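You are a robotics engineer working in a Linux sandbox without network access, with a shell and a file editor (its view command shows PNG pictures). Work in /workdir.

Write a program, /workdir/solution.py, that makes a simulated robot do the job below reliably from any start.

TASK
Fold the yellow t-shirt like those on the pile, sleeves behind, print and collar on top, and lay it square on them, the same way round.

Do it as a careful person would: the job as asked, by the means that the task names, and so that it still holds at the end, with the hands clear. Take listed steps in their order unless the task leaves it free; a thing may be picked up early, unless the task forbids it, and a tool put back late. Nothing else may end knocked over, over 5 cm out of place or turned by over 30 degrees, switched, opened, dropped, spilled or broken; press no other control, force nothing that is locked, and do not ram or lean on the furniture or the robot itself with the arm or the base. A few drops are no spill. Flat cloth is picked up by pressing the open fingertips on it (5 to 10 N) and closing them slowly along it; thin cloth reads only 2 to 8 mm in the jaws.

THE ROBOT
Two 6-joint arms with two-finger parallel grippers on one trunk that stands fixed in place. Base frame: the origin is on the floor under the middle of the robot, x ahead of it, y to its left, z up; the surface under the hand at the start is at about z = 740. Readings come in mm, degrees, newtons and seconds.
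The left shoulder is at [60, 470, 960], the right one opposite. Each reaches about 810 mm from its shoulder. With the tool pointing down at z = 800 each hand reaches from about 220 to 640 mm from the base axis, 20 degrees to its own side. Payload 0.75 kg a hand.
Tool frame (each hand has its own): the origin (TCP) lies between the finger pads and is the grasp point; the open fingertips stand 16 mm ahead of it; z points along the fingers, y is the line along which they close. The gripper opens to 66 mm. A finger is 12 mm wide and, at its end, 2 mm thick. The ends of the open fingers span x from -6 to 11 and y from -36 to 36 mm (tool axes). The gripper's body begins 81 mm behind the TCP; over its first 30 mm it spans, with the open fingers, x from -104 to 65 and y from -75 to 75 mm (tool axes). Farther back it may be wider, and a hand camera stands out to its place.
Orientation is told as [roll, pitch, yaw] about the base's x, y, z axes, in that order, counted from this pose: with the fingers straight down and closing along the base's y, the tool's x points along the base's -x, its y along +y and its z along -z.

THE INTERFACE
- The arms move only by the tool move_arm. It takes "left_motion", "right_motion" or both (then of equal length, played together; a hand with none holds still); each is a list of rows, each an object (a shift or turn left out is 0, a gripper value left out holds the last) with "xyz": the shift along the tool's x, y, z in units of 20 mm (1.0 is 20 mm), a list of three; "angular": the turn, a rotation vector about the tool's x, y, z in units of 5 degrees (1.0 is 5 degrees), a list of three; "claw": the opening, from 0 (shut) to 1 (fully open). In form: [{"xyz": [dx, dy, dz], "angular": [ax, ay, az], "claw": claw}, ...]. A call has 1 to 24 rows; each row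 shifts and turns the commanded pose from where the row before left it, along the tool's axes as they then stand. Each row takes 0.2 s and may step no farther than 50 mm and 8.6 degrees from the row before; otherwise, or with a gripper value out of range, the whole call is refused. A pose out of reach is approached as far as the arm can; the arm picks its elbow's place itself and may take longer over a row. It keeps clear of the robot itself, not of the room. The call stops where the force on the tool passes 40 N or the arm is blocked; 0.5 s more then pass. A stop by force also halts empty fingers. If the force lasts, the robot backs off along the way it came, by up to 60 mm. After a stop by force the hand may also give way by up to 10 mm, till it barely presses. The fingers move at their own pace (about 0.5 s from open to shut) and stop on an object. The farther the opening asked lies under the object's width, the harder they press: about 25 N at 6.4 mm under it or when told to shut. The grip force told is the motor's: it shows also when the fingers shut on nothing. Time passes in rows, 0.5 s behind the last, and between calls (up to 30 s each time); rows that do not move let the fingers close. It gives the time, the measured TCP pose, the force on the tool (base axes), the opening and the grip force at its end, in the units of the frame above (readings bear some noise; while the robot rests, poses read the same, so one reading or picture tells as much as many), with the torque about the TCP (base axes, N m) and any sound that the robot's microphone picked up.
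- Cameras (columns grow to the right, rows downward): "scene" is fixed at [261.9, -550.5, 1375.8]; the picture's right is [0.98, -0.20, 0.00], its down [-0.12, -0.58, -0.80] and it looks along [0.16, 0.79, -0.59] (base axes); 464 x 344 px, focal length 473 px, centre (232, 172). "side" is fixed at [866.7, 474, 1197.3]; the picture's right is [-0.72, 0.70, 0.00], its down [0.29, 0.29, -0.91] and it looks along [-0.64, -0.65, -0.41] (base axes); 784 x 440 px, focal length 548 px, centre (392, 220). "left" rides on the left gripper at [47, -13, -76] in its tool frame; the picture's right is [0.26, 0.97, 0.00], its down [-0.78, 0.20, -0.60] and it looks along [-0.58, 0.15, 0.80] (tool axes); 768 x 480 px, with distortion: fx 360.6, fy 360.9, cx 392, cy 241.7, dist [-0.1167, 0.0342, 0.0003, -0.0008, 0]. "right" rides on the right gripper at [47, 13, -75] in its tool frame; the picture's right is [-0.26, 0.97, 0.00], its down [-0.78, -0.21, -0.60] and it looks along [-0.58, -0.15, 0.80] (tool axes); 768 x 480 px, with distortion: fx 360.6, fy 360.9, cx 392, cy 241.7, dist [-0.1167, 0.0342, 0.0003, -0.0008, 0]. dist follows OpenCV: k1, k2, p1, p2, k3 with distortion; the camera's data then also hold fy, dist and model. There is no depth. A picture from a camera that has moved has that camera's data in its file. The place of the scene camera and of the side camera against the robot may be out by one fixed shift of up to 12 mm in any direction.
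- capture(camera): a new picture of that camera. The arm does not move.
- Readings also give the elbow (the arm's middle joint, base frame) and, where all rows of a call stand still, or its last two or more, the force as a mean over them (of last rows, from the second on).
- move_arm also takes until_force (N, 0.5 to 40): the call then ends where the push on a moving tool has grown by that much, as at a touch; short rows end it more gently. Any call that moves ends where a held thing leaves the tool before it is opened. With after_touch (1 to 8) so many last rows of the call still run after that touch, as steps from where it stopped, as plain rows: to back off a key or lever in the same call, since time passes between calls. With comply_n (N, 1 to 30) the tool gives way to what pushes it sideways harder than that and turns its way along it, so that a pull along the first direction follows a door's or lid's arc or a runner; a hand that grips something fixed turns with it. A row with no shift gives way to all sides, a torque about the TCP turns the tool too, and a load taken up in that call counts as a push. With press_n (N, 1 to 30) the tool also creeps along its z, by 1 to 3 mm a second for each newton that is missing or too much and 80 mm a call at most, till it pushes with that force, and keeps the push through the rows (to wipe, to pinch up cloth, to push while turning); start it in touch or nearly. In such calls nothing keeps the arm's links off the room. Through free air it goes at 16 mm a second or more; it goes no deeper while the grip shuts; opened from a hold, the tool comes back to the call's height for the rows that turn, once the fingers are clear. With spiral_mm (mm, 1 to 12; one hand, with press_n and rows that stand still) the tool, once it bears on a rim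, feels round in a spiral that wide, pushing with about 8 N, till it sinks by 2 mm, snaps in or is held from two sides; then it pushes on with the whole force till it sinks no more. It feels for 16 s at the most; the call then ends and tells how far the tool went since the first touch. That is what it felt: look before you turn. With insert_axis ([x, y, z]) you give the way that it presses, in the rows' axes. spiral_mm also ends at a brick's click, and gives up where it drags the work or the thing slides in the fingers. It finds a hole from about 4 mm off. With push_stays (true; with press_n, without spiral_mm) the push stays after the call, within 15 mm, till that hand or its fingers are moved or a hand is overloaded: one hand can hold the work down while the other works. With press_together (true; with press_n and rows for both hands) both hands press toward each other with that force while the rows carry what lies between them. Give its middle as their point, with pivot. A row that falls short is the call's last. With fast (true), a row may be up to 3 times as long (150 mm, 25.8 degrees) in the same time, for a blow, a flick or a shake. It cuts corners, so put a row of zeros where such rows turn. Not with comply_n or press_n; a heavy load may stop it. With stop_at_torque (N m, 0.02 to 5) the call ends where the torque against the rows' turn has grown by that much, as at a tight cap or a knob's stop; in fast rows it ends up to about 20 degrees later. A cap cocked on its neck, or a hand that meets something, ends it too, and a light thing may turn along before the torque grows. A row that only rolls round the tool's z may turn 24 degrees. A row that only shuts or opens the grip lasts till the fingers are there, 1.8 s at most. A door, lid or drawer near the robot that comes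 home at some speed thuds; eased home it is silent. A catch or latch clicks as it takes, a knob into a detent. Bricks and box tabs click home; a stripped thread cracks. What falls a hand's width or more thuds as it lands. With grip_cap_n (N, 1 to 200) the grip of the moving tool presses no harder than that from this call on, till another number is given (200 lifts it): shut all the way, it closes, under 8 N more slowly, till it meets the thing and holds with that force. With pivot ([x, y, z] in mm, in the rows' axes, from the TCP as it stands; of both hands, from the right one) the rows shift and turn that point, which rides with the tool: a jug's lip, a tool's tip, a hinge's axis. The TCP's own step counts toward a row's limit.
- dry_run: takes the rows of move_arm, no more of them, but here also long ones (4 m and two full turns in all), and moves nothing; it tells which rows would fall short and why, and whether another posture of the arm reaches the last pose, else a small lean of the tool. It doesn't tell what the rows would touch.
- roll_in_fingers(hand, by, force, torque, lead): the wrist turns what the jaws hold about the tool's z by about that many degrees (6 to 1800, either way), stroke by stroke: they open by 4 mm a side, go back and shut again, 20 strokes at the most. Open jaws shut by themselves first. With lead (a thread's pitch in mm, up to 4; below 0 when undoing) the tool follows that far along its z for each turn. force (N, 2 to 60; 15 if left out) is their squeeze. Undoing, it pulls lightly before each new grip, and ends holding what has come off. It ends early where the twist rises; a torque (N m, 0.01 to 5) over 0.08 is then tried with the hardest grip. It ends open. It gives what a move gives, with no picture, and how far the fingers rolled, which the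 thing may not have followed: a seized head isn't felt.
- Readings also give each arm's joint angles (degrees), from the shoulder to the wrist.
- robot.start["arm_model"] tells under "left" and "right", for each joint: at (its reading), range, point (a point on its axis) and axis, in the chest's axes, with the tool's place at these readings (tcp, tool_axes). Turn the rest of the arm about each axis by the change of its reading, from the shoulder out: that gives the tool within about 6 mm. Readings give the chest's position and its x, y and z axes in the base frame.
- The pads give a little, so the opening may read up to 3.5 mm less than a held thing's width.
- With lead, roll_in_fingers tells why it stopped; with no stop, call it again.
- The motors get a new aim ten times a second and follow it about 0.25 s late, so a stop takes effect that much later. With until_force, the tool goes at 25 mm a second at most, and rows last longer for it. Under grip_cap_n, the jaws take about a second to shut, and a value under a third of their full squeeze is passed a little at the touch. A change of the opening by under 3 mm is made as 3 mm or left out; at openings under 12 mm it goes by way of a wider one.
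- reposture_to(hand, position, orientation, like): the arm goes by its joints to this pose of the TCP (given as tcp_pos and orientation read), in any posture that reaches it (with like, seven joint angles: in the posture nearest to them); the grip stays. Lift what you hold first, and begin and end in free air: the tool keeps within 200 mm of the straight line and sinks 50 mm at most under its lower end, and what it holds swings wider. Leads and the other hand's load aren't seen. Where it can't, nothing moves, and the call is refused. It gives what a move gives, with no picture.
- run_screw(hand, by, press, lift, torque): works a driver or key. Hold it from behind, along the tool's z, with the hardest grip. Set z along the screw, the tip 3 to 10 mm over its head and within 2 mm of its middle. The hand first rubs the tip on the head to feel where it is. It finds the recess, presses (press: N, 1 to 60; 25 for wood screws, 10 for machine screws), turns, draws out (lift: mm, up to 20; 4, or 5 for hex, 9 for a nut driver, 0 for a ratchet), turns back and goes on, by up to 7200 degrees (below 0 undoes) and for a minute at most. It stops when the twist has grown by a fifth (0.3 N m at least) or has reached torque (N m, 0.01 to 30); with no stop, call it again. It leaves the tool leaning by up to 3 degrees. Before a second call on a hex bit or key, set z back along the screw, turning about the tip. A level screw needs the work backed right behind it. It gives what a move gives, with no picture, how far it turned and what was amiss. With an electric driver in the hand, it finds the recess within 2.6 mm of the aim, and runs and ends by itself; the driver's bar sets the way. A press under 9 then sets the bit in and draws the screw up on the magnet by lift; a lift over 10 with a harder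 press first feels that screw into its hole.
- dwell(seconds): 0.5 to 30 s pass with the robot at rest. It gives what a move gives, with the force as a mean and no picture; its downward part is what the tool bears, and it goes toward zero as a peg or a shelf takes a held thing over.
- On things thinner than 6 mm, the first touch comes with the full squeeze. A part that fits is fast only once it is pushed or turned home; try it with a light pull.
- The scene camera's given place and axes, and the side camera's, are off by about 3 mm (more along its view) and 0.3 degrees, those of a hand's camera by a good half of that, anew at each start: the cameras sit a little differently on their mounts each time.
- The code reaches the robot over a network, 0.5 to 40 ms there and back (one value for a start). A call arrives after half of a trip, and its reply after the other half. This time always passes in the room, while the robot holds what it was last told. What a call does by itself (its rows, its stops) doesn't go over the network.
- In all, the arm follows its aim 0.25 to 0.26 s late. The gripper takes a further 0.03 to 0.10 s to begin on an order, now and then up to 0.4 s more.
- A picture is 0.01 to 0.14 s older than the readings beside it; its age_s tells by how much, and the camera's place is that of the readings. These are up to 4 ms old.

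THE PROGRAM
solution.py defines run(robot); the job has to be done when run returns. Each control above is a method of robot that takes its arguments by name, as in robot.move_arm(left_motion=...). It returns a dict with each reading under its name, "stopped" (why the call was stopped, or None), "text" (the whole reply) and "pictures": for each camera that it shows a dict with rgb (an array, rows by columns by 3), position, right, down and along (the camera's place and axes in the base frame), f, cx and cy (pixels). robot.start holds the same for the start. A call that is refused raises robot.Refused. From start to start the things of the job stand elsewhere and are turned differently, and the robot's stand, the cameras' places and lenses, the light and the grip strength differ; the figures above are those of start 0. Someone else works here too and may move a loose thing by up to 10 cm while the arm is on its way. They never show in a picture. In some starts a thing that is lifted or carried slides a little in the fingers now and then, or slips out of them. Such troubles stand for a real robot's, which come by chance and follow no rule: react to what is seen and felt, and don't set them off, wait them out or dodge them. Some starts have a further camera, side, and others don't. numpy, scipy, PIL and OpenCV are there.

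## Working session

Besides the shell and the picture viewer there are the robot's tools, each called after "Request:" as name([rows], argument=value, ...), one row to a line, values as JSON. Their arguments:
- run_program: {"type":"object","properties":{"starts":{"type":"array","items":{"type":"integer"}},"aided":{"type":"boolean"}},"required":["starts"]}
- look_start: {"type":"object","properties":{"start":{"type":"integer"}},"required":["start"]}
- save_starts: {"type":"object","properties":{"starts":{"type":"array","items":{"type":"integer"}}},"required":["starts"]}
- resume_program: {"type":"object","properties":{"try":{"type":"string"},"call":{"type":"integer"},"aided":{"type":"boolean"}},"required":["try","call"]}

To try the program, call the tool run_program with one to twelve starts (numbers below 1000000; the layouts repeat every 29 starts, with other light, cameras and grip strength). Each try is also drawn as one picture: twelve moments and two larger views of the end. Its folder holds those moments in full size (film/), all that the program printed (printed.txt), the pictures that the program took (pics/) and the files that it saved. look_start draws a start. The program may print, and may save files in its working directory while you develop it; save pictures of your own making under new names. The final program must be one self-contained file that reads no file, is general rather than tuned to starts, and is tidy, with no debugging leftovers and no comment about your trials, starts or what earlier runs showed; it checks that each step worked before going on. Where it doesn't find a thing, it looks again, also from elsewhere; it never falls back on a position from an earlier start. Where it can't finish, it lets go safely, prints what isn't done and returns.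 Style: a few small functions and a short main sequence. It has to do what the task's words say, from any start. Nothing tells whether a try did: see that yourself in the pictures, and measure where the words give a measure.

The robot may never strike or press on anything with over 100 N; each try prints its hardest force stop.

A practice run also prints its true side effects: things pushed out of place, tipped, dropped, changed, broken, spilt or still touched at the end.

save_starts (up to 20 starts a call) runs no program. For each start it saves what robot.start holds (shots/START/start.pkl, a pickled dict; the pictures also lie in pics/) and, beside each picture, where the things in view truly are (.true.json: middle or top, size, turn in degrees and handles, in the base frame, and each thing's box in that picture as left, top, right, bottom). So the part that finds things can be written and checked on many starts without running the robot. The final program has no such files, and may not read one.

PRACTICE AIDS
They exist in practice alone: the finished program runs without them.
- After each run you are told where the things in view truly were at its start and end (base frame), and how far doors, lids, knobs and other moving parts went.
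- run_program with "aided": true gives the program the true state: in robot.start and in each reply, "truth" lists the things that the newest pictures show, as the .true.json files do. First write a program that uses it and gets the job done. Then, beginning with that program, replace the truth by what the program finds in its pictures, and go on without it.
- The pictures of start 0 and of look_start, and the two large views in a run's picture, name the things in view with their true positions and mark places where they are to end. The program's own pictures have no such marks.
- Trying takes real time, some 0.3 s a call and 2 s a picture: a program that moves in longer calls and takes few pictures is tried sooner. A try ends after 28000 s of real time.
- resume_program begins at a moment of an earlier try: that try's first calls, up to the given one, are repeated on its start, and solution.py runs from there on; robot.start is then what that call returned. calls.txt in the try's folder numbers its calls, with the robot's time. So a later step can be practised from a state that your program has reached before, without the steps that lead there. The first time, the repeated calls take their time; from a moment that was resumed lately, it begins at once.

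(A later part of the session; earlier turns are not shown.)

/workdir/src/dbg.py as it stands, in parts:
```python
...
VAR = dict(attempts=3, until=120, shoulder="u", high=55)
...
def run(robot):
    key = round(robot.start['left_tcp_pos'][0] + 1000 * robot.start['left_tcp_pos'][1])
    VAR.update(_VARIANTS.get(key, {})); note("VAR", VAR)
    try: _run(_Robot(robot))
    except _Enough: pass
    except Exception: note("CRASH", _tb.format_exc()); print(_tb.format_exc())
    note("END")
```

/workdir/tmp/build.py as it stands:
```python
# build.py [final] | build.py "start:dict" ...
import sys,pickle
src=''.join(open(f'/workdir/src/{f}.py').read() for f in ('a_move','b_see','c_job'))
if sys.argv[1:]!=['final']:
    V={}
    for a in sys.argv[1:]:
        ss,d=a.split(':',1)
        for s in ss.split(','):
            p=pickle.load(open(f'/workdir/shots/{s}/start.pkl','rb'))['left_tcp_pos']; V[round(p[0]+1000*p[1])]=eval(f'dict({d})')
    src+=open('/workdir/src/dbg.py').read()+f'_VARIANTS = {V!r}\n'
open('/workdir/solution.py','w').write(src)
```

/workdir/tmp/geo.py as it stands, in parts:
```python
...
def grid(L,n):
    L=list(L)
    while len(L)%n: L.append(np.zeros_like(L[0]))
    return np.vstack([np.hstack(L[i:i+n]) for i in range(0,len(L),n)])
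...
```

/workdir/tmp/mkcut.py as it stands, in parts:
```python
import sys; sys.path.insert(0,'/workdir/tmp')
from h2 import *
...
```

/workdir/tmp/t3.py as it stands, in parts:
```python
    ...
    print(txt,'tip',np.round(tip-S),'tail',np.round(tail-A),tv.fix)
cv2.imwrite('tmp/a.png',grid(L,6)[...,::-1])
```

Request:
run_program(starts=[0,1,2,9,11,13,16,17,19,22,23,25], aided=true)

```text
start 0: the program ran to its end; ended at 2 s after 2 calls; force stops 0; side effects: none; picture: runs/026_start0/film.png
truly, at the start (base frame, mm): yellow t-shirt middle [474.0, 209.0, 777.0], its own corners (two of the hem, then the upper outer ends) [[443.0, 243.0, 741.0], [484.0, 215.0, 742.0], [469.0, 103.0, 741.0], [457.0, 170.0, 741.0]], the middle of its top edge [473.0, 175.0, 801.0], 16% lying open
truly, at the end (base frame, mm): yellow t-shirt middle [474.0, 209.0, 777.0], its own corners (two of the hem, then the upper outer ends) [[443.0, 243.0, 741.0], [484.0, 215.0, 742.0], [469.0, 103.0, 741.0], [457.0, 170.0, 741.0]], the middle of its top edge [473.0, 175.0, 801.0], 16% lying open
Traceback (most recent call last):
  File "solution.py", line 885, in run
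    try: _run(_Robot(robot))
         ~~~~^^^^^^^^^^^^^^^
  File "solution.py", line 802, in run
    eyes = Eyes(robot, arms)
  File "solution.py", line 440, in __init__
    self.views = self.pictures(**ASIDE)
                 ~~~~~~~~~~~~~^^^^^^^^^
  File "solution.py", line 453, in pictures
    return [View(hand, self.robot.capture(camera=hand)["pictures"][hand]) for hand in places]
                       ~~~~~~~~~~~~~~~~~~^^^^^^^^^^^^^
  File "solution.py", line 843, in capture
    L = s.r.capture(camera=camera); _S['t'] = L['t']; _S['n'] += 1
                                              ~^^^^^
KeyError: 't'

start 1: the program ran to its end; ended at 2 s after 2 calls; force stops 0; side effects: none; picture: runs/026_start1/film.png
truly, at the start (base frame, mm): yellow t-shirt middle [458.0, 349.0, 777.0], its own corners (two of the hem, then the upper outer ends) [[438.0, 392.0, 741.0], [469.0, 352.0, 742.0], [420.0, 250.0, 741.0], [429.0, 317.0, 741.0]], the middle of its top edge [446.0, 318.0, 801.0], 16% lying open; folded yellow t-shirt middle [492.0, -262.0, 771.0], turned -58.0 degrees; folded yellow t-shirt middle [497.0, -253.0, 750.0], turned -61.0 degrees
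truly, at the end (base frame, mm): yellow t-shirt middle [458.0, 349.0, 777.0], its own corners (two of the hem, then the upper outer ends) [[438.0, 392.0, 741.0], [469.0, 352.0, 742.0], [420.0, 250.0, 741.0], [429.0, 317.0, 741.0]], the middle of its top edge [446.0, 318.0, 801.0], 16% lying open
Traceback (most recent call last):
  File "solution.py", line 885, in run
    try: _run(_Robot(robot))
         ~~~~^^^^^^^^^^^^^^^
  File "solution.py", line 802, in run
    eyes = Eyes(robot, arms)
  File "solution.py", line 440, in __init__
    self.views = self.pictures(**ASIDE)
                 ~~~~~~~~~~~~~^^^^^^^^^
  File "solution.py", line 453, in pictures
    return [View(hand, self.robot.capture(camera=hand)["pictures"][hand]) for hand in places]
                       ~~~~~~~~~~~~~~~~~~^^^^^^^^^^^^^
  File "solution.py", line 843, in capture
    L = s.r.capture(camera=camera); _S['t'] = L['t']; _S['n'] += 1
                                              ~^^^^^
KeyError: 't'

start 2: the program ran to its end; ended at 2 s after 2 calls; force stops 0; side effects: none; picture: runs/026_start2/film.png
truly, at the start (base frame, mm): yellow t-shirt middle [356.0, 196.0, 777.0], its own corners (two of the hem, then the upper outer ends) [[331.0, 235.0, 741.0], [366.0, 200.0, 742.0], [331.0, 93.0, 741.0], [331.0, 160.0, 741.0]], the middle of its top edge [348.0, 163.0, 801.0], 16% lying open
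truly, at the end (base frame, mm): yellow t-shirt middle [356.0, 196.0, 777.0], its own corners (two of the hem, then the upper outer ends) [[331.0, 235.0, 741.0], [366.0, 200.0, 742.0], [331.0, 93.0, 741.0], [331.0, 160.0, 741.0]], the middle of its top edge [348.0, 163.0, 801.0], 16% lying open
Traceback (most recent call last):
  File "solution.py", line 885, in run
    try: _run(_Robot(robot))
         ~~~~^^^^^^^^^^^^^^^
  File "solution.py", line 802, in run
    eyes = Eyes(robot, arms)
  File "solution.py", line 440, in __init__
    self.views = self.pictures(**ASIDE)
                 ~~~~~~~~~~~~~^^^^^^^^^
  File "solution.py", line 453, in pictures
    return [View(hand, self.robot.capture(camera=hand)["pictures"][hand]) for hand in places]
                       ~~~~~~~~~~~~~~~~~~^^^^^^^^^^^^^
  File "solution.py", line 843, in capture
    L = s.r.capture(camera=camera); _S['t'] = L['t']; _S['n'] += 1
                                              ~^^^^^
KeyError: 't'

start 9: the program ran to its end; ended at 2 s after 2 calls; force stops 0; side effects: none; picture: runs/026_start9/film.png
truly, at the start (base frame, mm): yellow t-shirt middle [440.0, 193.0, 777.0], its own corners (two of the hem, then the upper outer ends) [[429.0, 239.0, 741.0], [452.0, 194.0, 742.0], [385.0, 103.0, 741.0], [407.0, 168.0, 741.0]], the middle of its top edge [423.0, 165.0, 801.0], 16% lying open; folded yellow t-shirt middle [513.0, -432.0, 771.0], turned -110.0 degrees; folded yellow t-shirt middle [523.0, -430.0, 750.0], turned -113.0 degrees
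truly, at the end (base frame, mm): yellow t-shirt middle [440.0, 193.0, 777.0], its own corners (two of the hem, then the upper outer ends) [[429.0, 239.0, 741.0], [452.0, 194.0, 742.0], [385.0, 103.0, 741.0], [407.0, 168.0, 741.0]], the middle of its top edge [423.0, 165.0, 801.0], 16% lying open
Traceback (most recent call last):
  File "solution.py", line 885, in run
    try: _run(_Robot(robot))
         ~~~~^^^^^^^^^^^^^^^
  File "solution.py", line 802, in run
    eyes = Eyes(robot, arms)
  File "solution.py", line 440, in __init__
    self.views = self.pictures(**ASIDE)
                 ~~~~~~~~~~~~~^^^^^^^^^
  File "solution.py", line 453, in pictures
    return [View(hand, self.robot.capture(camera=hand)["pictures"][hand]) for hand in places]
                       ~~~~~~~~~~~~~~~~~~^^^^^^^^^^^^^
  File "solution.py", line 843, in capture
    L = s.r.capture(camera=camera); _S['t'] = L['t']; _S['n'] += 1
                                              ~^^^^^
KeyError: 't'

start 11: the program ran to its end; ended at 2 s after 2 calls; force stops 0; side effects: none; picture: runs/026_start11/film.png
truly, at the start (base frame, mm): yellow t-shirt middle [463.0, 129.0, 777.0], its own corners (two of the hem, then the upper outer ends) [[454.0, 175.0, 741.0], [474.0, 129.0, 742.0], [403.0, 41.0, 741.0], [428.0, 105.0, 741.0]], the middle of its top edge [444.0, 101.0, 801.0], 16% lying open; folded yellow t-shirt middle [473.0, -420.0, 771.0], turned -104.0 degrees; folded yellow t-shirt middle [483.0, -421.0, 750.0], turned -107.0 degrees
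truly, at the end (base frame, mm): yellow t-shirt middle [463.0, 129.0, 777.0], its own corners (two of the hem, then the upper outer ends) [[454.0, 175.0, 741.0], [474.0, 129.0, 742.0], [403.0, 41.0, 741.0], [428.0, 105.0, 741.0]], the middle of its top edge [444.0, 101.0, 801.0], 16% lying open
Traceback (most recent call last):
  File "solution.py", line 885, in run
    try: _run(_Robot(robot))
         ~~~~^^^^^^^^^^^^^^^
  File "solution.py", line 802, in run
    eyes = Eyes(robot, arms)
  File "solution.py", line 440, in __init__
    self.views = self.pictures(**ASIDE)
                 ~~~~~~~~~~~~~^^^^^^^^^
  File "solution.py", line 453, in pictures
    return [View(hand, self.robot.capture(camera=hand)["pictures"][hand]) for hand in places]
                       ~~~~~~~~~~~~~~~~~~^^^^^^^^^^^^^
  File "solution.py", line 843, in capture
    L = s.r.capture(camera=camera); _S['t'] = L['t']; _S['n'] += 1
                                              ~^^^^^
KeyError: 't'

start 13: the program ran to its end; ended at 2 s after 2 calls; force stops 0; side effects: none; picture: runs/026_start13/film.png
truly, at the start (base frame, mm): yellow t-shirt middle [409.0, 281.0, 777.0], its own corners (two of the hem, then the upper outer ends) [[374.0, 313.0, 741.0], [418.0, 288.0, 742.0], [413.0, 176.0, 741.0], [395.0, 241.0, 741.0]], the middle of its top edge [410.0, 248.0, 801.0], 16% lying open; folded yellow t-shirt middle [409.0, -280.0, 771.0], turned -109.0 degrees; folded yellow t-shirt middle [419.0, -279.0, 750.0], turned -112.0 degrees
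truly, at the end (base frame, mm): yellow t-shirt middle [409.0, 281.0, 777.0], its own corners (two of the hem, then the upper outer ends) [[374.0, 313.0, 741.0], [418.0, 288.0, 742.0], [413.0, 176.0, 741.0], [395.0, 241.0, 741.0]], the middle of its top edge [410.0, 248.0, 801.0], 16% lying open
Traceback (most recent call last):
  File "solution.py", line 885, in run
    try: _run(_Robot(robot))
         ~~~~^^^^^^^^^^^^^^^
  File "solution.py", line 802, in run
    eyes = Eyes(robot, arms)
  File "solution.py", line 440, in __init__
    self.views = self.pictures(**ASIDE)
                 ~~~~~~~~~~~~~^^^^^^^^^
  File "solution.py", line 453, in pictures
    return [View(hand, self.robot.capture(camera=hand)["pictures"][hand]) for hand in places]
                       ~~~~~~~~~~~~~~~~~~^^^^^^^^^^^^^
  File "solution.py", line 843, in capture
    L = s.r.capture(camera=camera); _S['t'] = L['t']; _S['n'] += 1
                                              ~^^^^^
KeyError: 't'

start 16: the program ran to its end; ended at 2 s after 2 calls; force stops 0; side effects: none; picture: runs/026_start16/film.png
truly, at the start (base frame, mm): yellow t-shirt middle [349.0, 348.0, 777.0], its own corners (two of the hem, then the upper outer ends) [[328.0, 390.0, 741.0], [360.0, 351.0, 742.0], [312.0, 248.0, 741.0], [320.0, 316.0, 741.0]], the middle of its top edge [337.0, 316.0, 801.0], 16% lying open; folded yellow t-shirt middle [408.0, -287.0, 771.0], turned -73.0 degrees; folded yellow t-shirt middle [417.0, -274.0, 750.0], turned -75.0 degrees
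truly, at the end (base frame, mm): yellow t-shirt middle [349.0, 348.0, 777.0], its own corners (two of the hem, then the upper outer ends) [[328.0, 390.0, 741.0], [360.0, 351.0, 742.0], [312.0, 248.0, 741.0], [320.0, 316.0, 741.0]], the middle of its top edge [337.0, 316.0, 801.0], 16% lying open
Traceback (most recent call last):
  File "solution.py", line 885, in run
    try: _run(_Robot(robot))
         ~~~~^^^^^^^^^^^^^^^
  File "solution.py", line 802, in run
    eyes = Eyes(robot, arms)
  File "solution.py", line 440, in __init__
    self.views = self.pictures(**ASIDE)
                 ~~~~~~~~~~~~~^^^^^^^^^
  File "solution.py", line 453, in pictures
    return [View(hand, self.robot.capture(camera=hand)["pictures"][hand]) for hand in places]
                       ~~~~~~~~~~~~~~~~~~^^^^^^^^^^^^^
  File "solution.py", line 843, in capture
    L = s.r.capture(camera=camera); _S['t'] = L['t']; _S['n'] += 1
                                              ~^^^^^
KeyError: 't'

start 17: the program ran to its end; ended at 3 s after 2 calls; force stops 0; side effects: none; picture: runs/026_start17/film.png
truly, at the start (base frame, mm): yellow t-shirt middle [371.0, 198.0, 777.0], its own corners (two of the hem, then the upper outer ends) [[342.0, 236.0, 741.0], [381.0, 204.0, 742.0], [356.0, 94.0, 741.0], [350.0, 161.0, 741.0]], the middle of its top edge [366.0, 166.0, 801.0], 16% lying open
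truly, at the end (base frame, mm): yellow t-shirt middle [371.0, 198.0, 777.0], its own corners (two of the hem, then the upper outer ends) [[342.0, 236.0, 741.0], [381.0, 204.0, 742.0], [356.0, 94.0, 741.0], [350.0, 161.0, 741.0]], the middle of its top edge [366.0, 166.0, 801.0], 16% lying open
Traceback (most recent call last):
  File "solution.py", line 885, in run
    try: _run(_Robot(robot))
         ~~~~^^^^^^^^^^^^^^^
  File "solution.py", line 802, in run
    eyes = Eyes(robot, arms)
  File "solution.py", line 440, in __init__
    self.views = self.pictures(**ASIDE)
                 ~~~~~~~~~~~~~^^^^^^^^^
  File "solution.py", line 453, in pictures
    return [View(hand, self.robot.capture(camera=hand)["pictures"][hand]) for hand in places]
                       ~~~~~~~~~~~~~~~~~~^^^^^^^^^^^^^
  File "solution.py", line 843, in capture
    L = s.r.capture(camera=camera); _S['t'] = L['t']; _S['n'] += 1
                                              ~^^^^^
KeyError: 't'

start 19: the program ran to its end; ended at 2 s after 2 calls; force stops 0; side effects: none; picture: runs/026_start19/film.png
truly, at the start (base frame, mm): yellow t-shirt middle [471.0, 334.0, 777.0], its own corners (two of the hem, then the upper outer ends) [[444.0, 373.0, 741.0], [482.0, 339.0, 742.0], [451.0, 230.0, 741.0], [449.0, 298.0, 741.0]], the middle of its top edge [465.0, 301.0, 801.0], 16% lying open; folded yellow t-shirt middle [583.0, -320.0, 771.0], turned -78.0 degrees; folded yellow t-shirt middle [594.0, -307.0, 750.0], turned -81.0 degrees
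truly, at the end (base frame, mm): yellow t-shirt middle [471.0, 334.0, 777.0], its own corners (two of the hem, then the upper outer ends) [[444.0, 373.0, 741.0], [482.0, 339.0, 742.0], [451.0, 230.0, 741.0], [449.0, 298.0, 741.0]], the middle of its top edge [465.0, 301.0, 801.0], 16% lying open
Traceback (most recent call last):
  File "solution.py", line 885, in run
    try: _run(_Robot(robot))
         ~~~~^^^^^^^^^^^^^^^
  File "solution.py", line 802, in run
    eyes = Eyes(robot, arms)
  File "solution.py", line 440, in __init__
    self.views = self.pictures(**ASIDE)
                 ~~~~~~~~~~~~~^^^^^^^^^
  File "solution.py", line 453, in pictures
    return [View(hand, self.robot.capture(camera=hand)["pictures"][hand]) for hand in places]
                       ~~~~~~~~~~~~~~~~~~^^^^^^^^^^^^^
  File "solution.py", line 843, in capture
    L = s.r.capture(camera=camera); _S['t'] = L['t']; _S['n'] += 1
                                              ~^^^^^
KeyError: 't'

start 22: the program ran to its end; ended at 2 s after 2 calls; force stops 0; side effects: none; picture: runs/026_start22/film.png
truly, at the start (base frame, mm): yellow t-shirt middle [419.0, 172.0, 777.0], its own corners (two of the hem, then the upper outer ends) [[391.0, 210.0, 741.0], [429.0, 177.0, 742.0], [403.0, 67.0, 741.0], [398.0, 135.0, 741.0]], the middle of its top edge [414.0, 139.0, 801.0], 16% lying open; folded yellow t-shirt middle [416.0, -482.0, 771.0], turned -60.0 degrees; folded yellow t-shirt middle [422.0, -474.0, 750.0], turned -62.0 degrees
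truly, at the end (base frame, mm): yellow t-shirt middle [419.0, 172.0, 777.0], its own corners (two of the hem, then the upper outer ends) [[391.0, 210.0, 741.0], [429.0, 177.0, 742.0], [403.0, 67.0, 741.0], [398.0, 135.0, 741.0]], the middle of its top edge [414.0, 139.0, 801.0], 16% lying open
Traceback (most recent call last):
  File "solution.py", line 885, in run
    try: _run(_Robot(robot))
         ~~~~^^^^^^^^^^^^^^^
  File "solution.py", line 802, in run
    eyes = Eyes(robot, arms)
  File "solution.py", line 440, in __init__
    self.views = self.pictures(**ASIDE)
                 ~~~~~~~~~~~~~^^^^^^^^^
  File "solution.py", line 453, in pictures
    return [View(hand, self.robot.capture(camera=hand)["pictures"][hand]) for hand in places]
                       ~~~~~~~~~~~~~~~~~~^^^^^^^^^^^^^
  File "solution.py", line 843, in capture
    L = s.r.capture(camera=camera); _S['t'] = L['t']; _S['n'] += 1
                                              ~^^^^^
KeyError: 't'

start 23: the program ran to its end; ended at 2 s after 2 calls; force stops 0; side effects: none; picture: runs/026_start23/film.png
truly, at the start (base frame, mm): yellow t-shirt middle [435.0, 185.0, 777.0], its own corners (two of the hem, then the upper outer ends) [[423.0, 231.0, 741.0], [447.0, 186.0, 742.0], [381.0, 94.0, 741.0], [402.0, 159.0, 741.0]], the middle of its top edge [418.0, 157.0, 801.0], 16% lying open
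truly, at the end (base frame, mm): yellow t-shirt middle [435.0, 185.0, 777.0], its own corners (two of the hem, then the upper outer ends) [[423.0, 231.0, 741.0], [447.0, 186.0, 742.0], [381.0, 94.0, 741.0], [402.0, 159.0, 741.0]], the middle of its top edge [418.0, 157.0, 801.0], 16% lying open
Traceback (most recent call last):
  File "solution.py", line 885, in run
    try: _run(_Robot(robot))
         ~~~~^^^^^^^^^^^^^^^
  File "solution.py", line 802, in run
    eyes = Eyes(robot, arms)
  File "solution.py", line 440, in __init__
    self.views = self.pictures(**ASIDE)
                 ~~~~~~~~~~~~~^^^^^^^^^
  File "solution.py", line 453, in pictures
    return [View(hand, self.robot.capture(camera=hand)["pictures"][hand]) for hand in places]
                       ~~~~~~~~~~~~~~~~~~^^^^^^^^^^^^^
  File "solution.py", line 843, in capture
    L = s.r.capture(camera=camera); _S['t'] = L['t']; _S['n'] += 1
                                              ~^^^^^
KeyError: 't'

start 25: the program ran to its end; ended at 2 s after 2 calls; force stops 0; side effects: none; picture: runs/026_start25/film.png
truly, at the start (base frame, mm): yellow t-shirt middle [323.0, 320.0, 777.0], its own corners (two of the hem, then the upper outer ends) [[305.0, 364.0, 741.0], [334.0, 323.0, 742.0], [281.0, 223.0, 741.0], [293.0, 290.0, 741.0]], the middle of its top edge [310.0, 290.0, 801.0], 16% lying open; folded yellow t-shirt middle [390.0, -218.0, 771.0], turned -97.0 degrees; folded yellow t-shirt middle [399.0, -221.0, 750.0], turned -100.0 degrees
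truly, at the end (base frame, mm): yellow t-shirt middle [323.0, 320.0, 777.0], its own corners (two of the hem, then the upper outer ends) [[305.0, 364.0, 741.0], [334.0, 323.0, 742.0], [281.0, 223.0, 741.0], [293.0, 290.0, 741.0]], the middle of its top edge [310.0, 290.0, 801.0], 16% lying open
Traceback (most recent call last):
  File "solution.py", line 885, in run
    try: _run(_Robot(robot))
         ~~~~^^^^^^^^^^^^^^^
  File "solution.py", line 802, in run
    eyes = Eyes(robot, arms)
  File "solution.py", line 440, in __init__
    self.views = self.pictures(**ASIDE)
                 ~~~~~~~~~~~~~^^^^^^^^^
  File "solution.py", line 453, in pictures
    return [View(hand, self.robot.capture(camera=hand)["pictures"][hand]) for hand in places]
                       ~~~~~~~~~~~~~~~~~~^^^^^^^^^^^^^
  File "solution.py", line 843, in capture
    L = s.r.capture(camera=camera); _S['t'] = L['t']; _S['n'] += 1
                                              ~^^^^^
KeyError: 't'
```

```bash
cd /workdir; sed -i "s/L = s.r.capture(camera=camera); _S\['t'\] = L\['t'\]; /L = s.r.capture(camera=camera); /; s/; print(_tb.format_exc())/; print('crash')/" src/dbg.py; python3 - <<'E'
import pickle
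s=pickle.load(open('/workdir/shots/0/start.pkl','rb')); print({k:(type(v).__name__) for k,v in s['pictures']['left'].items()})
E
python3 tmp/build.py "0,9,16:shoulder='u',high=55" "1,11,17:shoulder='u',high=80" "2,13,22:shoulder='v',high=55" "19,23,25:shoulder='v',high=80"; grep -n "capture(camera" solution.py
```

```text
{'position': 'ndarray', 'right': 'ndarray', 'down': 'ndarray', 'along': 'ndarray', 'f': 'float', 'cx': 'float', 'cy': 'float', 'fy': 'float', 'dist': 'ndarray', 'model': 'str', 'age_s': 'float', 'rgb': 'ndarray'}
453:        return [View(hand, self.robot.capture(camera=hand)["pictures"][hand]) for hand in places]
459:            self.views.append(View("scene", self.robot.capture(camera="scene")["pictures"]["scene"], self.known[0].fix))
843:        L = s.r.capture(camera=camera); _S['n'] += 1
```

Request:
run_program(starts=[0,1,2,9,11,13,16,17,19,22,23,25], aided=true)

```text
start 0: the program ran to its end; ended at 162 s after 89 calls; force stops 0; side effects: none; picture: runs/027_start0/film.png
truly, at the start (base frame, mm): yellow t-shirt middle [474.0, 209.0, 777.0], its own corners (two of the hem, then the upper outer ends) [[443.0, 243.0, 741.0], [484.0, 215.0, 742.0], [469.0, 103.0, 741.0], [457.0, 170.0, 741.0]], the middle of its top edge [473.0, 175.0, 801.0], 16% lying open
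truly, at the end (base frame, mm): yellow t-shirt middle [459.0, 140.0, 746.0], its own corners (two of the hem, then the upper outer ends) [[327.0, -123.0, 742.0], [608.0, -86.0, 742.0], [667.0, 293.0, 753.0], [443.0, 251.0, 751.0]], the middle of its top edge [388.0, 342.0, 742.0], 78% lying open
Setback: the near side did not fold straight

start 1: the program ran to its end; ended at 133 s after 83 calls; force stops 0; side effects: none; picture: runs/027_start1/film.png
truly, at the start (base frame, mm): yellow t-shirt middle [458.0, 349.0, 777.0], its own corners (two of the hem, then the upper outer ends) [[438.0, 392.0, 741.0], [469.0, 352.0, 742.0], [420.0, 250.0, 741.0], [429.0, 317.0, 741.0]], the middle of its top edge [446.0, 318.0, 801.0], 16% lying open; folded yellow t-shirt middle [492.0, -262.0, 771.0], turned -58.0 degrees; folded yellow t-shirt middle [497.0, -253.0, 750.0], turned -61.0 degrees
truly, at the end (base frame, mm): yellow t-shirt middle [446.0, 287.0, 746.0], its own corners (two of the hem, then the upper outer ends) [[316.0, 9.0, 746.0], [489.0, 208.0, 753.0], [375.0, 482.0, 769.0], [636.0, 140.0, 741.0]], the middle of its top edge [588.0, 413.0, 742.0], 66% lying open
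Setback: a pose is out of reach
Setback: a pose is out of reach
Setback: a pose is out of reach

start 2: the program ran to its end; ended at 153 s after 97 calls; force stops 0; side effects: none; picture: runs/027_start2/film.png
truly, at the start (base frame, mm): yellow t-shirt middle [356.0, 196.0, 777.0], its own corners (two of the hem, then the upper outer ends) [[331.0, 235.0, 741.0], [366.0, 200.0, 742.0], [331.0, 93.0, 741.0], [331.0, 160.0, 741.0]], the middle of its top edge [348.0, 163.0, 801.0], 16% lying open
truly, at the end (base frame, mm): yellow t-shirt middle [428.0, 137.0, 749.0], its own corners (two of the hem, then the upper outer ends) [[340.0, -130.0, 747.0], [363.0, 153.0, 767.0], [640.0, 286.0, 743.0], [524.0, 156.0, 761.0]], the middle of its top edge [361.0, 331.0, 745.0], 45% lying open
Setback: the collar does not show

start 9: the program ran to its end; ended at 34 s after 26 calls; force stops 0; side effects: none; picture: runs/027_start9/film.png
truly, at the start (base frame, mm): yellow t-shirt middle [440.0, 193.0, 777.0], its own corners (two of the hem, then the upper outer ends) [[429.0, 239.0, 741.0], [452.0, 194.0, 742.0], [385.0, 103.0, 741.0], [407.0, 168.0, 741.0]], the middle of its top edge [423.0, 165.0, 801.0], 16% lying open; folded yellow t-shirt middle [513.0, -432.0, 771.0], turned -110.0 degrees; folded yellow t-shirt middle [523.0, -430.0, 750.0], turned -113.0 degrees
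truly, at the end (base frame, mm): yellow t-shirt middle [440.0, 193.0, 777.0], its own corners (two of the hem, then the upper outer ends) [[429.0, 239.0, 741.0], [452.0, 194.0, 742.0], [385.0, 103.0, 741.0], [407.0, 168.0, 741.0]], the middle of its top edge [423.0, 165.0, 801.0], 16% lying open
Setback: a pose is out of reach
Setback: a pose is out of reach
Setback: the shirt is out of reach
Not done: the shirt is not folded on the pile.

start 11: the program ran to its end; ended at 192 s after 116 calls; force stops 0; side effects: none; picture: runs/027_start11/film.png
truly, at the start (base frame, mm): yellow t-shirt middle [463.0, 129.0, 777.0], its own corners (two of the hem, then the upper outer ends) [[454.0, 175.0, 741.0], [474.0, 129.0, 742.0], [403.0, 41.0, 741.0], [428.0, 105.0, 741.0]], the middle of its top edge [444.0, 101.0, 801.0], 16% lying open; folded yellow t-shirt middle [473.0, -420.0, 771.0], turned -104.0 degrees; folded yellow t-shirt middle [483.0, -421.0, 750.0], turned -107.0 degrees
truly, at the end (base frame, mm): yellow t-shirt middle [364.0, 188.0, 776.0], its own corners (two of the hem, then the upper outer ends) [[430.0, 87.0, 742.0], [338.0, 85.0, 742.0], [391.0, 130.0, 805.0], [407.0, 169.0, 755.0]], the middle of its top edge [412.0, 232.0, 810.0], 19% lying open
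Setback: the collar does not show
Setback: stopped in row 20 (right hand): the held thing left the tool; the commanded pose is now the measured one

start 13: the program ran to its end; ended at 79 s after 53 calls; force stops 0; side effects: none; picture: runs/027_start13/film.png
truly, at the start (base frame, mm): yellow t-shirt middle [409.0, 281.0, 777.0], its own corners (two of the hem, then the upper outer ends) [[374.0, 313.0, 741.0], [418.0, 288.0, 742.0], [413.0, 176.0, 741.0], [395.0, 241.0, 741.0]], the middle of its top edge [410.0, 248.0, 801.0], 16% lying open; folded yellow t-shirt middle [409.0, -280.0, 771.0], turned -109.0 degrees; folded yellow t-shirt middle [419.0, -279.0, 750.0], turned -112.0 degrees
truly, at the end (base frame, mm): yellow t-shirt middle [409.0, 281.0, 777.0], its own corners (two of the hem, then the upper outer ends) [[374.0, 313.0, 741.0], [418.0, 288.0, 742.0], [413.0, 176.0, 741.0], [395.0, 241.0, 741.0]], the middle of its top edge [410.0, 248.0, 801.0], 16% lying open
truly, parts that move: door turns from 0 (shut) to 100 (open) degrees: 0 at the start, 0 to 0 on the way, 0 at the end
Setback: the cloth slipped out of the fingers
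Setback: the cloth slipped out of the fingers
Setback: the left hand does not reach the cloth
Not done: the shirt is not folded on the pile.

start 16: the program ran to its end; ended at 137 s after 83 calls; force stops 0; side effects: none; picture: runs/027_start16/film.png
truly, at the start (base frame, mm): yellow t-shirt middle [349.0, 348.0, 777.0], its own corners (two of the hem, then the upper outer ends) [[328.0, 390.0, 741.0], [360.0, 351.0, 742.0], [312.0, 248.0, 741.0], [320.0, 316.0, 741.0]], the middle of its top edge [337.0, 316.0, 801.0], 16% lying open; folded yellow t-shirt middle [408.0, -287.0, 771.0], turned -73.0 degrees; folded yellow t-shirt middle [417.0, -274.0, 750.0], turned -75.0 degrees
truly, at the end (base frame, mm): yellow t-shirt middle [394.0, 319.0, 762.0], its own corners (two of the hem, then the upper outer ends) [[322.0, 200.0, 742.0], [457.0, 261.0, 756.0], [416.0, 233.0, 746.0], [520.0, 281.0, 748.0]], the middle of its top edge [462.0, 302.0, 759.0], 23% lying open
Setback: a pose is out of reach
Setback: a pose is out of reach
Setback: a pose is out of reach

start 17: the program ran to its end; ended at 123 s after 75 calls; force stops 0; side effects: none; picture: runs/027_start17/film.png
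truly, at the start (base frame, mm): yellow t-shirt middle [371.0, 198.0, 777.0], its own corners (two of the hem, then the upper outer ends) [[342.0, 236.0, 741.0], [381.0, 204.0, 742.0], [356.0, 94.0, 741.0], [350.0, 161.0, 741.0]], the middle of its top edge [366.0, 166.0, 801.0], 16% lying open
truly, at the end (base frame, mm): yellow t-shirt middle [404.0, 187.0, 752.0], its own corners (two of the hem, then the upper outer ends) [[432.0, 139.0, 776.0], [353.0, -50.0, 749.0], [501.0, 285.0, 758.0], [556.0, 236.0, 741.0]], the middle of its top edge [408.0, 371.0, 742.0], 36% lying open
Setback: the collar does not show

start 19: the program ran to its end; ended at 193 s after 120 calls; force stops 0; side effects: none; picture: runs/027_start19/film.png
truly, at the start (base frame, mm): yellow t-shirt middle [471.0, 334.0, 777.0], its own corners (two of the hem, then the upper outer ends) [[444.0, 373.0, 741.0], [482.0, 339.0, 742.0], [451.0, 230.0, 741.0], [449.0, 298.0, 741.0]], the middle of its top edge [465.0, 301.0, 801.0], 16% lying open; folded yellow t-shirt middle [583.0, -320.0, 771.0], turned -78.0 degrees; folded yellow t-shirt middle [594.0, -307.0, 750.0], turned -81.0 degrees
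truly, at the end (base frame, mm): yellow t-shirt middle [579.0, -306.0, 793.0], its own corners (two of the hem, then the upper outer ends) [[644.0, -177.0, 745.0], [651.0, -302.0, 783.0], [586.0, -275.0, 798.0], [604.0, -254.0, 795.0]], the middle of its top edge [675.0, -275.0, 783.0], 27% lying open
The shirt lies folded on the pile.

start 22: the program ran to its end; ended at 326 s after 199 calls; force stops 0; side effects: none; picture: runs/027_start22/film.png
truly, at the start (base frame, mm): yellow t-shirt middle [419.0, 172.0, 777.0], its own corners (two of the hem, then the upper outer ends) [[391.0, 210.0, 741.0], [429.0, 177.0, 742.0], [403.0, 67.0, 741.0], [398.0, 135.0, 741.0]], the middle of its top edge [414.0, 139.0, 801.0], 16% lying open; folded yellow t-shirt middle [416.0, -482.0, 771.0], turned -60.0 degrees; folded yellow t-shirt middle [422.0, -474.0, 750.0], turned -62.0 degrees
truly, at the end (base frame, mm): yellow t-shirt middle [403.0, -483.0, 795.0], its own corners (two of the hem, then the upper outer ends) [[366.0, -366.0, 742.0], [515.0, -517.0, 793.0], [417.0, -424.0, 805.0], [411.0, -475.0, 794.0]], the middle of its top edge [509.0, -417.0, 783.0], 27% lying open
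Setback: the collar does not show
The shirt lies folded on the pile.

start 23: the program ran to its end; ended at 150 s after 91 calls; force stops 0; side effects: none; picture: runs/027_start23/film.png
truly, at the start (base frame, mm): yellow t-shirt middle [435.0, 185.0, 777.0], its own corners (two of the hem, then the upper outer ends) [[423.0, 231.0, 741.0], [447.0, 186.0, 742.0], [381.0, 94.0, 741.0], [402.0, 159.0, 741.0]], the middle of its top edge [418.0, 157.0, 801.0], 16% lying open
truly, at the end (base frame, mm): yellow t-shirt middle [422.0, 107.0, 760.0], its own corners (two of the hem, then the upper outer ends) [[371.0, 225.0, 744.0], [402.0, 198.0, 796.0], [387.0, -105.0, 753.0], [418.0, 118.0, 741.0]], the middle of its top edge [509.0, -20.0, 742.0], 33% lying open
Setback: stopped in row 19 (right hand): the held thing left the tool; the commanded pose is now the measured one
Setback: a pose is out of reach

start 25: the program ran to its end; ended at 147 s after 85 calls; force stops 0; side effects: none; picture: runs/027_start25/film.png
truly, at the start (base frame, mm): yellow t-shirt middle [323.0, 320.0, 777.0], its own corners (two of the hem, then the upper outer ends) [[305.0, 364.0, 741.0], [334.0, 323.0, 742.0], [281.0, 223.0, 741.0], [293.0, 290.0, 741.0]], the middle of its top edge [310.0, 290.0, 801.0], 16% lying open; folded yellow t-shirt middle [390.0, -218.0, 771.0], turned -97.0 degrees; folded yellow t-shirt middle [399.0, -221.0, 750.0], turned -100.0 degrees
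truly, at the end (base frame, mm): yellow t-shirt middle [443.0, 155.0, 761.0], its own corners (two of the hem, then the upper outer ends) [[469.0, 72.0, 797.0], [405.0, 218.0, 795.0], [332.0, 73.0, 746.0], [625.0, 170.0, 748.0]], the middle of its top edge [536.0, 158.0, 742.0], 25% lying open
truly, parts that move: door turns from 0 (shut) to 100 (open) degrees: 0 at the start, 0 to 0 on the way, 0 at the end
Setback: a pose is out of reach
Setback: a pose is out of reach
Setback: the cloth slipped out of the fingers
```

```bash
cd /workdir; cat > tmp/sh.py <<'E'
# sh.py RUN cols scale  start[:i,j,k|:pattern] ...   -> tmp/a.png
import sys,glob,cv2,numpy as np,os
sys.path.insert(0,'/workdir/tmp'); from geo import grid
run,cols,sc=sys.argv[1],int(sys.argv[2]),float(sys.argv[3]); L=[]
X=eval(os.environ.get('X','(160,820)')); Y=eval(os.environ.get('Y','(-330,560)'))
for a in sys.argv[4:]:
    s,*sel=a.split(':'); F=sorted(glob.glob(f'runs/{run}_start{s}/top*.png'))
    if sel:
        F=[f for k in sel[0].split(',') for f in ([g for g in F if os.path.basename(g).startswith(f'top{int(k):02d}')] if k.isdigit() else F[int(k):][:1] if k[0]=='-' else [g for g in F if k in g])]
    for f in F:
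        im=cv2.imread(f)[(X[0]-120)//2:(X[1]-120)//2,(Y[0]+780)//2:(Y[1]+780)//2][::-1,::-1]
        im=cv2.resize(im,None,fx=sc,fy=sc,interpolation=cv2.INTER_AREA if sc<1 else cv2.INTER_CUBIC)
        cv2.putText(im,s+':'+os.path.basename(f)[3:-4][:14],(3,12),0,.42,(0,255,0)); L.append(im)
cv2.imwrite('tmp/a.png',grid(L,cols))
E
cat > tmp/ev.sh <<'E'
r=$1; shift
for s in "$@"; do echo "== $s"; grep -v "STEP\|  \. \|truth\|LOOK\|END\|VAR" runs/${r}_start$s/log.txt | sed "s/approached as far as the arm can: row [0-9]* //g; s/; the commanded pose is now the measured one//; s/(1 is at the shoulder)//" | awk '{k=$0; sub(/^[^ ]* [^ ]* SETBACK [a-z_]*/,"S",k); if(k!=p) print; p=k}' | cut -c1-${W:-170}; done
E
sh tmp/ev.sh 027 0 1 2 9 11 13 16 17 19 22 23 25
```

```text
== 0
2s #3 left edge 436.0
65s #39 flat True (420+332j) -87.3 -92.2 88.5 9.8 (442+195j)
90s #51 flat False (376+407j) -88.4 -87.0 82.4 5.0 (395+245j)
110s #63 flat True (394+357j) -82.5 -87.5 90.6 10.5 (437+220j)
135s #75 flat False (384+407j) -90.3 -87.8 85.5 4.5 (408+205j)
153s #83 SETBACK fold_near_side the near side did not fold straight
== 1
2s #3 left edge 572.0
37s #18 !! None ['left hand out of reach, (row 12: joint 6 at its end ; short by 44.0 mm and 0.0 degrees)']
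38s #19 !! None ['left hand out of reach, (row 1: joint 6 at its end ; short by 44.0 mm and 1.0 degrees)']
38s #19 SETBACK spread a pose is out of reach
42s #23 !! None ["left hand out of reach, (row 1: the arm can't take that pose from this posture; short by 28.0 mm and 7.0 degrees)"]
43s #24 !! None ["left hand out of reach, (row 1: the arm can't take that pose from this posture; short by 35.0 mm and 7.0 degrees)"]
79s #46 !! None ['left hand out of reach, (row 12: joint 6 at its end ; short by 45.0 mm and 0.0 degrees)']
80s #47 !! None ['left hand out of reach, (row 1: joint 6 at its end ; short by 43.0 mm and 2.0 degrees)']
80s #47 SETBACK spread a pose is out of reach
84s #51 !! None ["left hand out of reach, (row 1: the arm can't take that pose from this posture; short by 30.0 mm and 7.0 degrees)"]
85s #52 !! None ["left hand out of reach, (row 1: the arm can't take that pose from this posture; short by 37.0 mm and 7.0 degrees)"]
121s #74 !! None ["left hand out of reach, (row 11: the arm can't take that pose from this posture; short by 5.0 mm and 0.0 degrees)"]
122s #75 !! None ['left hand out of reach, (row 1: joint 6 at its end ; short by 37.0 mm and 1.0 degrees)']
122s #75 SETBACK spread a pose is out of reach
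128s #79 !! None ["left hand out of reach, (row 1: the arm can't take that pose from this posture; short by 28.0 mm and 7.0 degrees)"]
128s #80 !! None ["left hand out of reach, (row 1: the arm can't take that pose from this posture; short by 38.0 mm and 7.0 degrees)"]
== 2
2s #3 left edge 418.0
143s #91 SETBACK fold_near_side the collar does not show
== 9
2s #3 left edge 418.0
8s #4 !! None ['right hand out of reach, (row 6: the arm is stretched; short by 62.0 mm and 8.0 degrees)']
8s #4 SETBACK locate_pile a pose is out of reach
11s #6 !! stopped in row 6 (right hand): the arm was blocked ['right hand out of reach, (row 5: the arm is stretched; short by 11.0 mm and 0.0 degrees)']
16s #10 !! None ['right hand out of reach, (row 1: joint 6 at its end ; short by 12.0 mm and 2.0 degrees)']
24s #20 SETBACK spread the shirt is out of reach
== 11
2s #3 left edge 370.0
62s #39 flat True (431+334j) -79.5 -91.2 91.2 17.7 (437+222j)
82s #51 SETBACK fold_near_side the collar does not show
179s #109 !! stopped in row 20 (right hand): the held thing left the tool []
179s #109 SETBACK spread stopped in row 20 (right hand): the held thing left the tool
== 13
2s #3 left edge 524.0
7s #4 !! None ['right hand out of reach, (row 6: the arm is stretched; short by 22.0 mm and 7.0 degrees)']
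32s #21 SETBACK spread the cloth slipped out of the fingers
68s #47 SETBACK spread the left hand does not reach the cloth
== 16
2s #3 left edge 570.0
35s #18 !! None ["left hand out of reach, (row 10: the arm can't take that pose from this posture; short by 8.0 mm and 0.0 degrees)"]
36s #19 !! None ["left hand out of reach, (row 1: the arm can't take that pose from this posture; short by 26.0 mm and 0.0 degrees)"]
36s #19 SETBACK spread a pose is out of reach
41s #23 !! None ["left hand out of reach, (row 1: the arm can't take that pose from this posture; short by 26.0 mm and 7.0 degrees)"]
80s #46 !! None ["left hand out of reach, (row 10: the arm can't take that pose from this posture; short by 6.0 mm and 0.0 degrees)"]
81s #47 !! None ["left hand out of reach, (row 1: the arm can't take that pose from this posture; short by 45.0 mm and 1.0 degrees)"]
81s #47 SETBACK spread a pose is out of reach
86s #51 !! None ["left hand out of reach, (row 1: the arm can't take that pose from this posture; short by 26.0 mm and 7.0 degrees)"]
125s #74 !! None ["left hand out of reach, (row 10: the arm can't take that pose from this posture; short by 5.0 mm and 0.0 degrees)"]
126s #75 !! None ["left hand out of reach, (row 1: the arm can't take that pose from this posture; short by 43.0 mm and 1.0 degrees)"]
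126s #75 SETBACK spread a pose is out of reach
131s #79 !! None ["left hand out of reach, (row 1: the arm can't take that pose from this posture; short by 27.0 mm and 7.0 degrees)"]
== 17
3s #3 left edge 372.0
40s #23 !! None ["left hand out of reach, (row 1: the arm can't take that pose from this posture; short by 0.0 mm and 4.0 degrees)"]
85s #49 !! None ["left hand out of reach, (row 1: the arm can't take that pose from this posture; short by 0.0 mm and 4.0 degrees)"]
114s #69 SETBACK fold_near_side the collar does not show
== 19
2s #3 left edge 572.0
68s #39 flat True (441+315j) -108.4 -101.4 96.9 7.2 (478+75j)
90s #51 flat False (434+412j) -93.4 -90.7 112.6 2.9 (486+161j)
104s #62 strip (432+157j) 88.6 (469.9 215.2 7.1)
123s #73 bundle (432+111j) 88.5 (235.8 225.2 8.2)
139s #84 bundle (424+235j) -96.9 (214.8 221.2 18.1)
139s #84 stage (578-321j) 10.7 (233.3 211.2 1.0) (103-285j) 107.6 (14+8j) -19.4
154s #93 bundle (421+18j) 7.4 (215.9 220.7 12.9)
154s #93 stage (578-321j) 10.6 (233.3 210.9 1.3) (106-69j) 3.2 (10+8j) -11.1
166s #102 bundle (515-41j) 15.4 (216.6 227.4 14.5)
166s #102 stage (578-320j) 10.5 (233.2 210.9 1.8) (13-9j) -4.9 (11+8j) 2.6
182s #112 on pile (-10+5j) -10.6
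192s #120 on pile (-2+2j) -2.0
== 22
2s #3 left edge 374.0
63s #39 SETBACK fold_near_side the collar does not show
152s #91 !! None ["left hand out of reach, (row 1: the arm can't take that pose from this posture; short by 0.0 mm and 3.0 degrees)"]
180s #107 flat True (417+339j) -95.9 -94.2 93.2 5.5 (454+124j)
203s #119 flat False (389+406j) -89.1 -87.6 103.2 3.9 (465+151j)
222s #134 strip (412+170j) 85.9 (454.2 181.7 11.0)
242s #145 bundle (427+129j) 94.7 (217.1 204.5 11.5)
260s #156 bundle (421+300j) -77.7 (225.7 213.6 34.5)
260s #156 stage (419-482j) 29.5 (228.5 205.4 2.0) (-138-543j) 107.3 (33-1j) -14.2
275s #165 bundle (451+24j) 33.3 (213.5 211.4 17.7)
275s #165 stage (419-482j) 29.6 (228.4 205.8 1.8) (-168-266j) -3.8 (15-5j) -10.6
290s #173 bundle (293-226j) 28.5 (222.1 212.4 16.3)
290s #173 stage (421-480j) 30.2 (224.5 204.5 4.5) (-11-16j) 1.8 (13+7j) -2.6
305s #183 on pile (1-14j) -8.3
315s #191 on pile (-2-4j) -22.2
325s #199 on pile (-2-4j) -1.8
== 23
2s #3 left edge 372.0
42s #29 !! stopped in row 19 (right hand): the held thing left the tool []
42s #29 SETBACK spread stopped in row 19 (right hand): the held thing left the tool
121s #76 flat False (408+372j) -107.9 -89.8 77.1 29.8 (485-21j)
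135s #82 !! None ["right hand out of reach, (row 17: the arm would meet the robot's body; short by 23.0 mm and 0.0 degrees)"]
136s #83 !! None ["right hand out of reach, (row 1: the arm would meet the robot's body; short by 33.0 mm and 1.0 degrees)"]
136s #83 SETBACK fold_near_side a pose is out of reach
137s #85 !! None ["right hand out of reach, (row 1: the arm would meet the robot's body; short by 12.0 mm and 0.0 degrees)"]
== 25
2s #3 left edge 512.0
7s #4 !! None ['right hand out of reach, (row 6: the arm is stretched; short by 19.0 mm and 7.0 degrees)']
40s #22 !! None ['left hand out of reach, (row 12: joint 6 at its end ; short by 44.0 mm and 0.0 degrees)']
40s #23 !! None ['left hand out of reach, (row 1: joint 6 at its end ; short by 45.0 mm and 1.0 degrees)']
40s #23 SETBACK spread a pose is out of reach
46s #27 !! None ["left hand out of reach, (row 1: the arm can't take that pose from this posture; short by 27.0 mm and 7.0 degrees)"]
46s #28 !! None ["left hand out of reach, (row 1: the arm can't take that pose from this posture; short by 37.0 mm and 7.0 degrees)"]
84s #50 !! None ['left hand out of reach, (row 12: joint 6 at its end ; short by 44.0 mm and 0.0 degrees)']
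85s #51 !! None ['left hand out of reach, (row 1: joint 6 at its end ; short by 43.0 mm and 1.0 degrees)']
85s #51 SETBACK spread a pose is out of reach
90s #55 !! None ["left hand out of reach, (row 1: the arm can't take that pose from this posture; short by 28.0 mm and 7.0 degrees)"]
134s #78 SETBACK spread the cloth slipped out of the fingers
```

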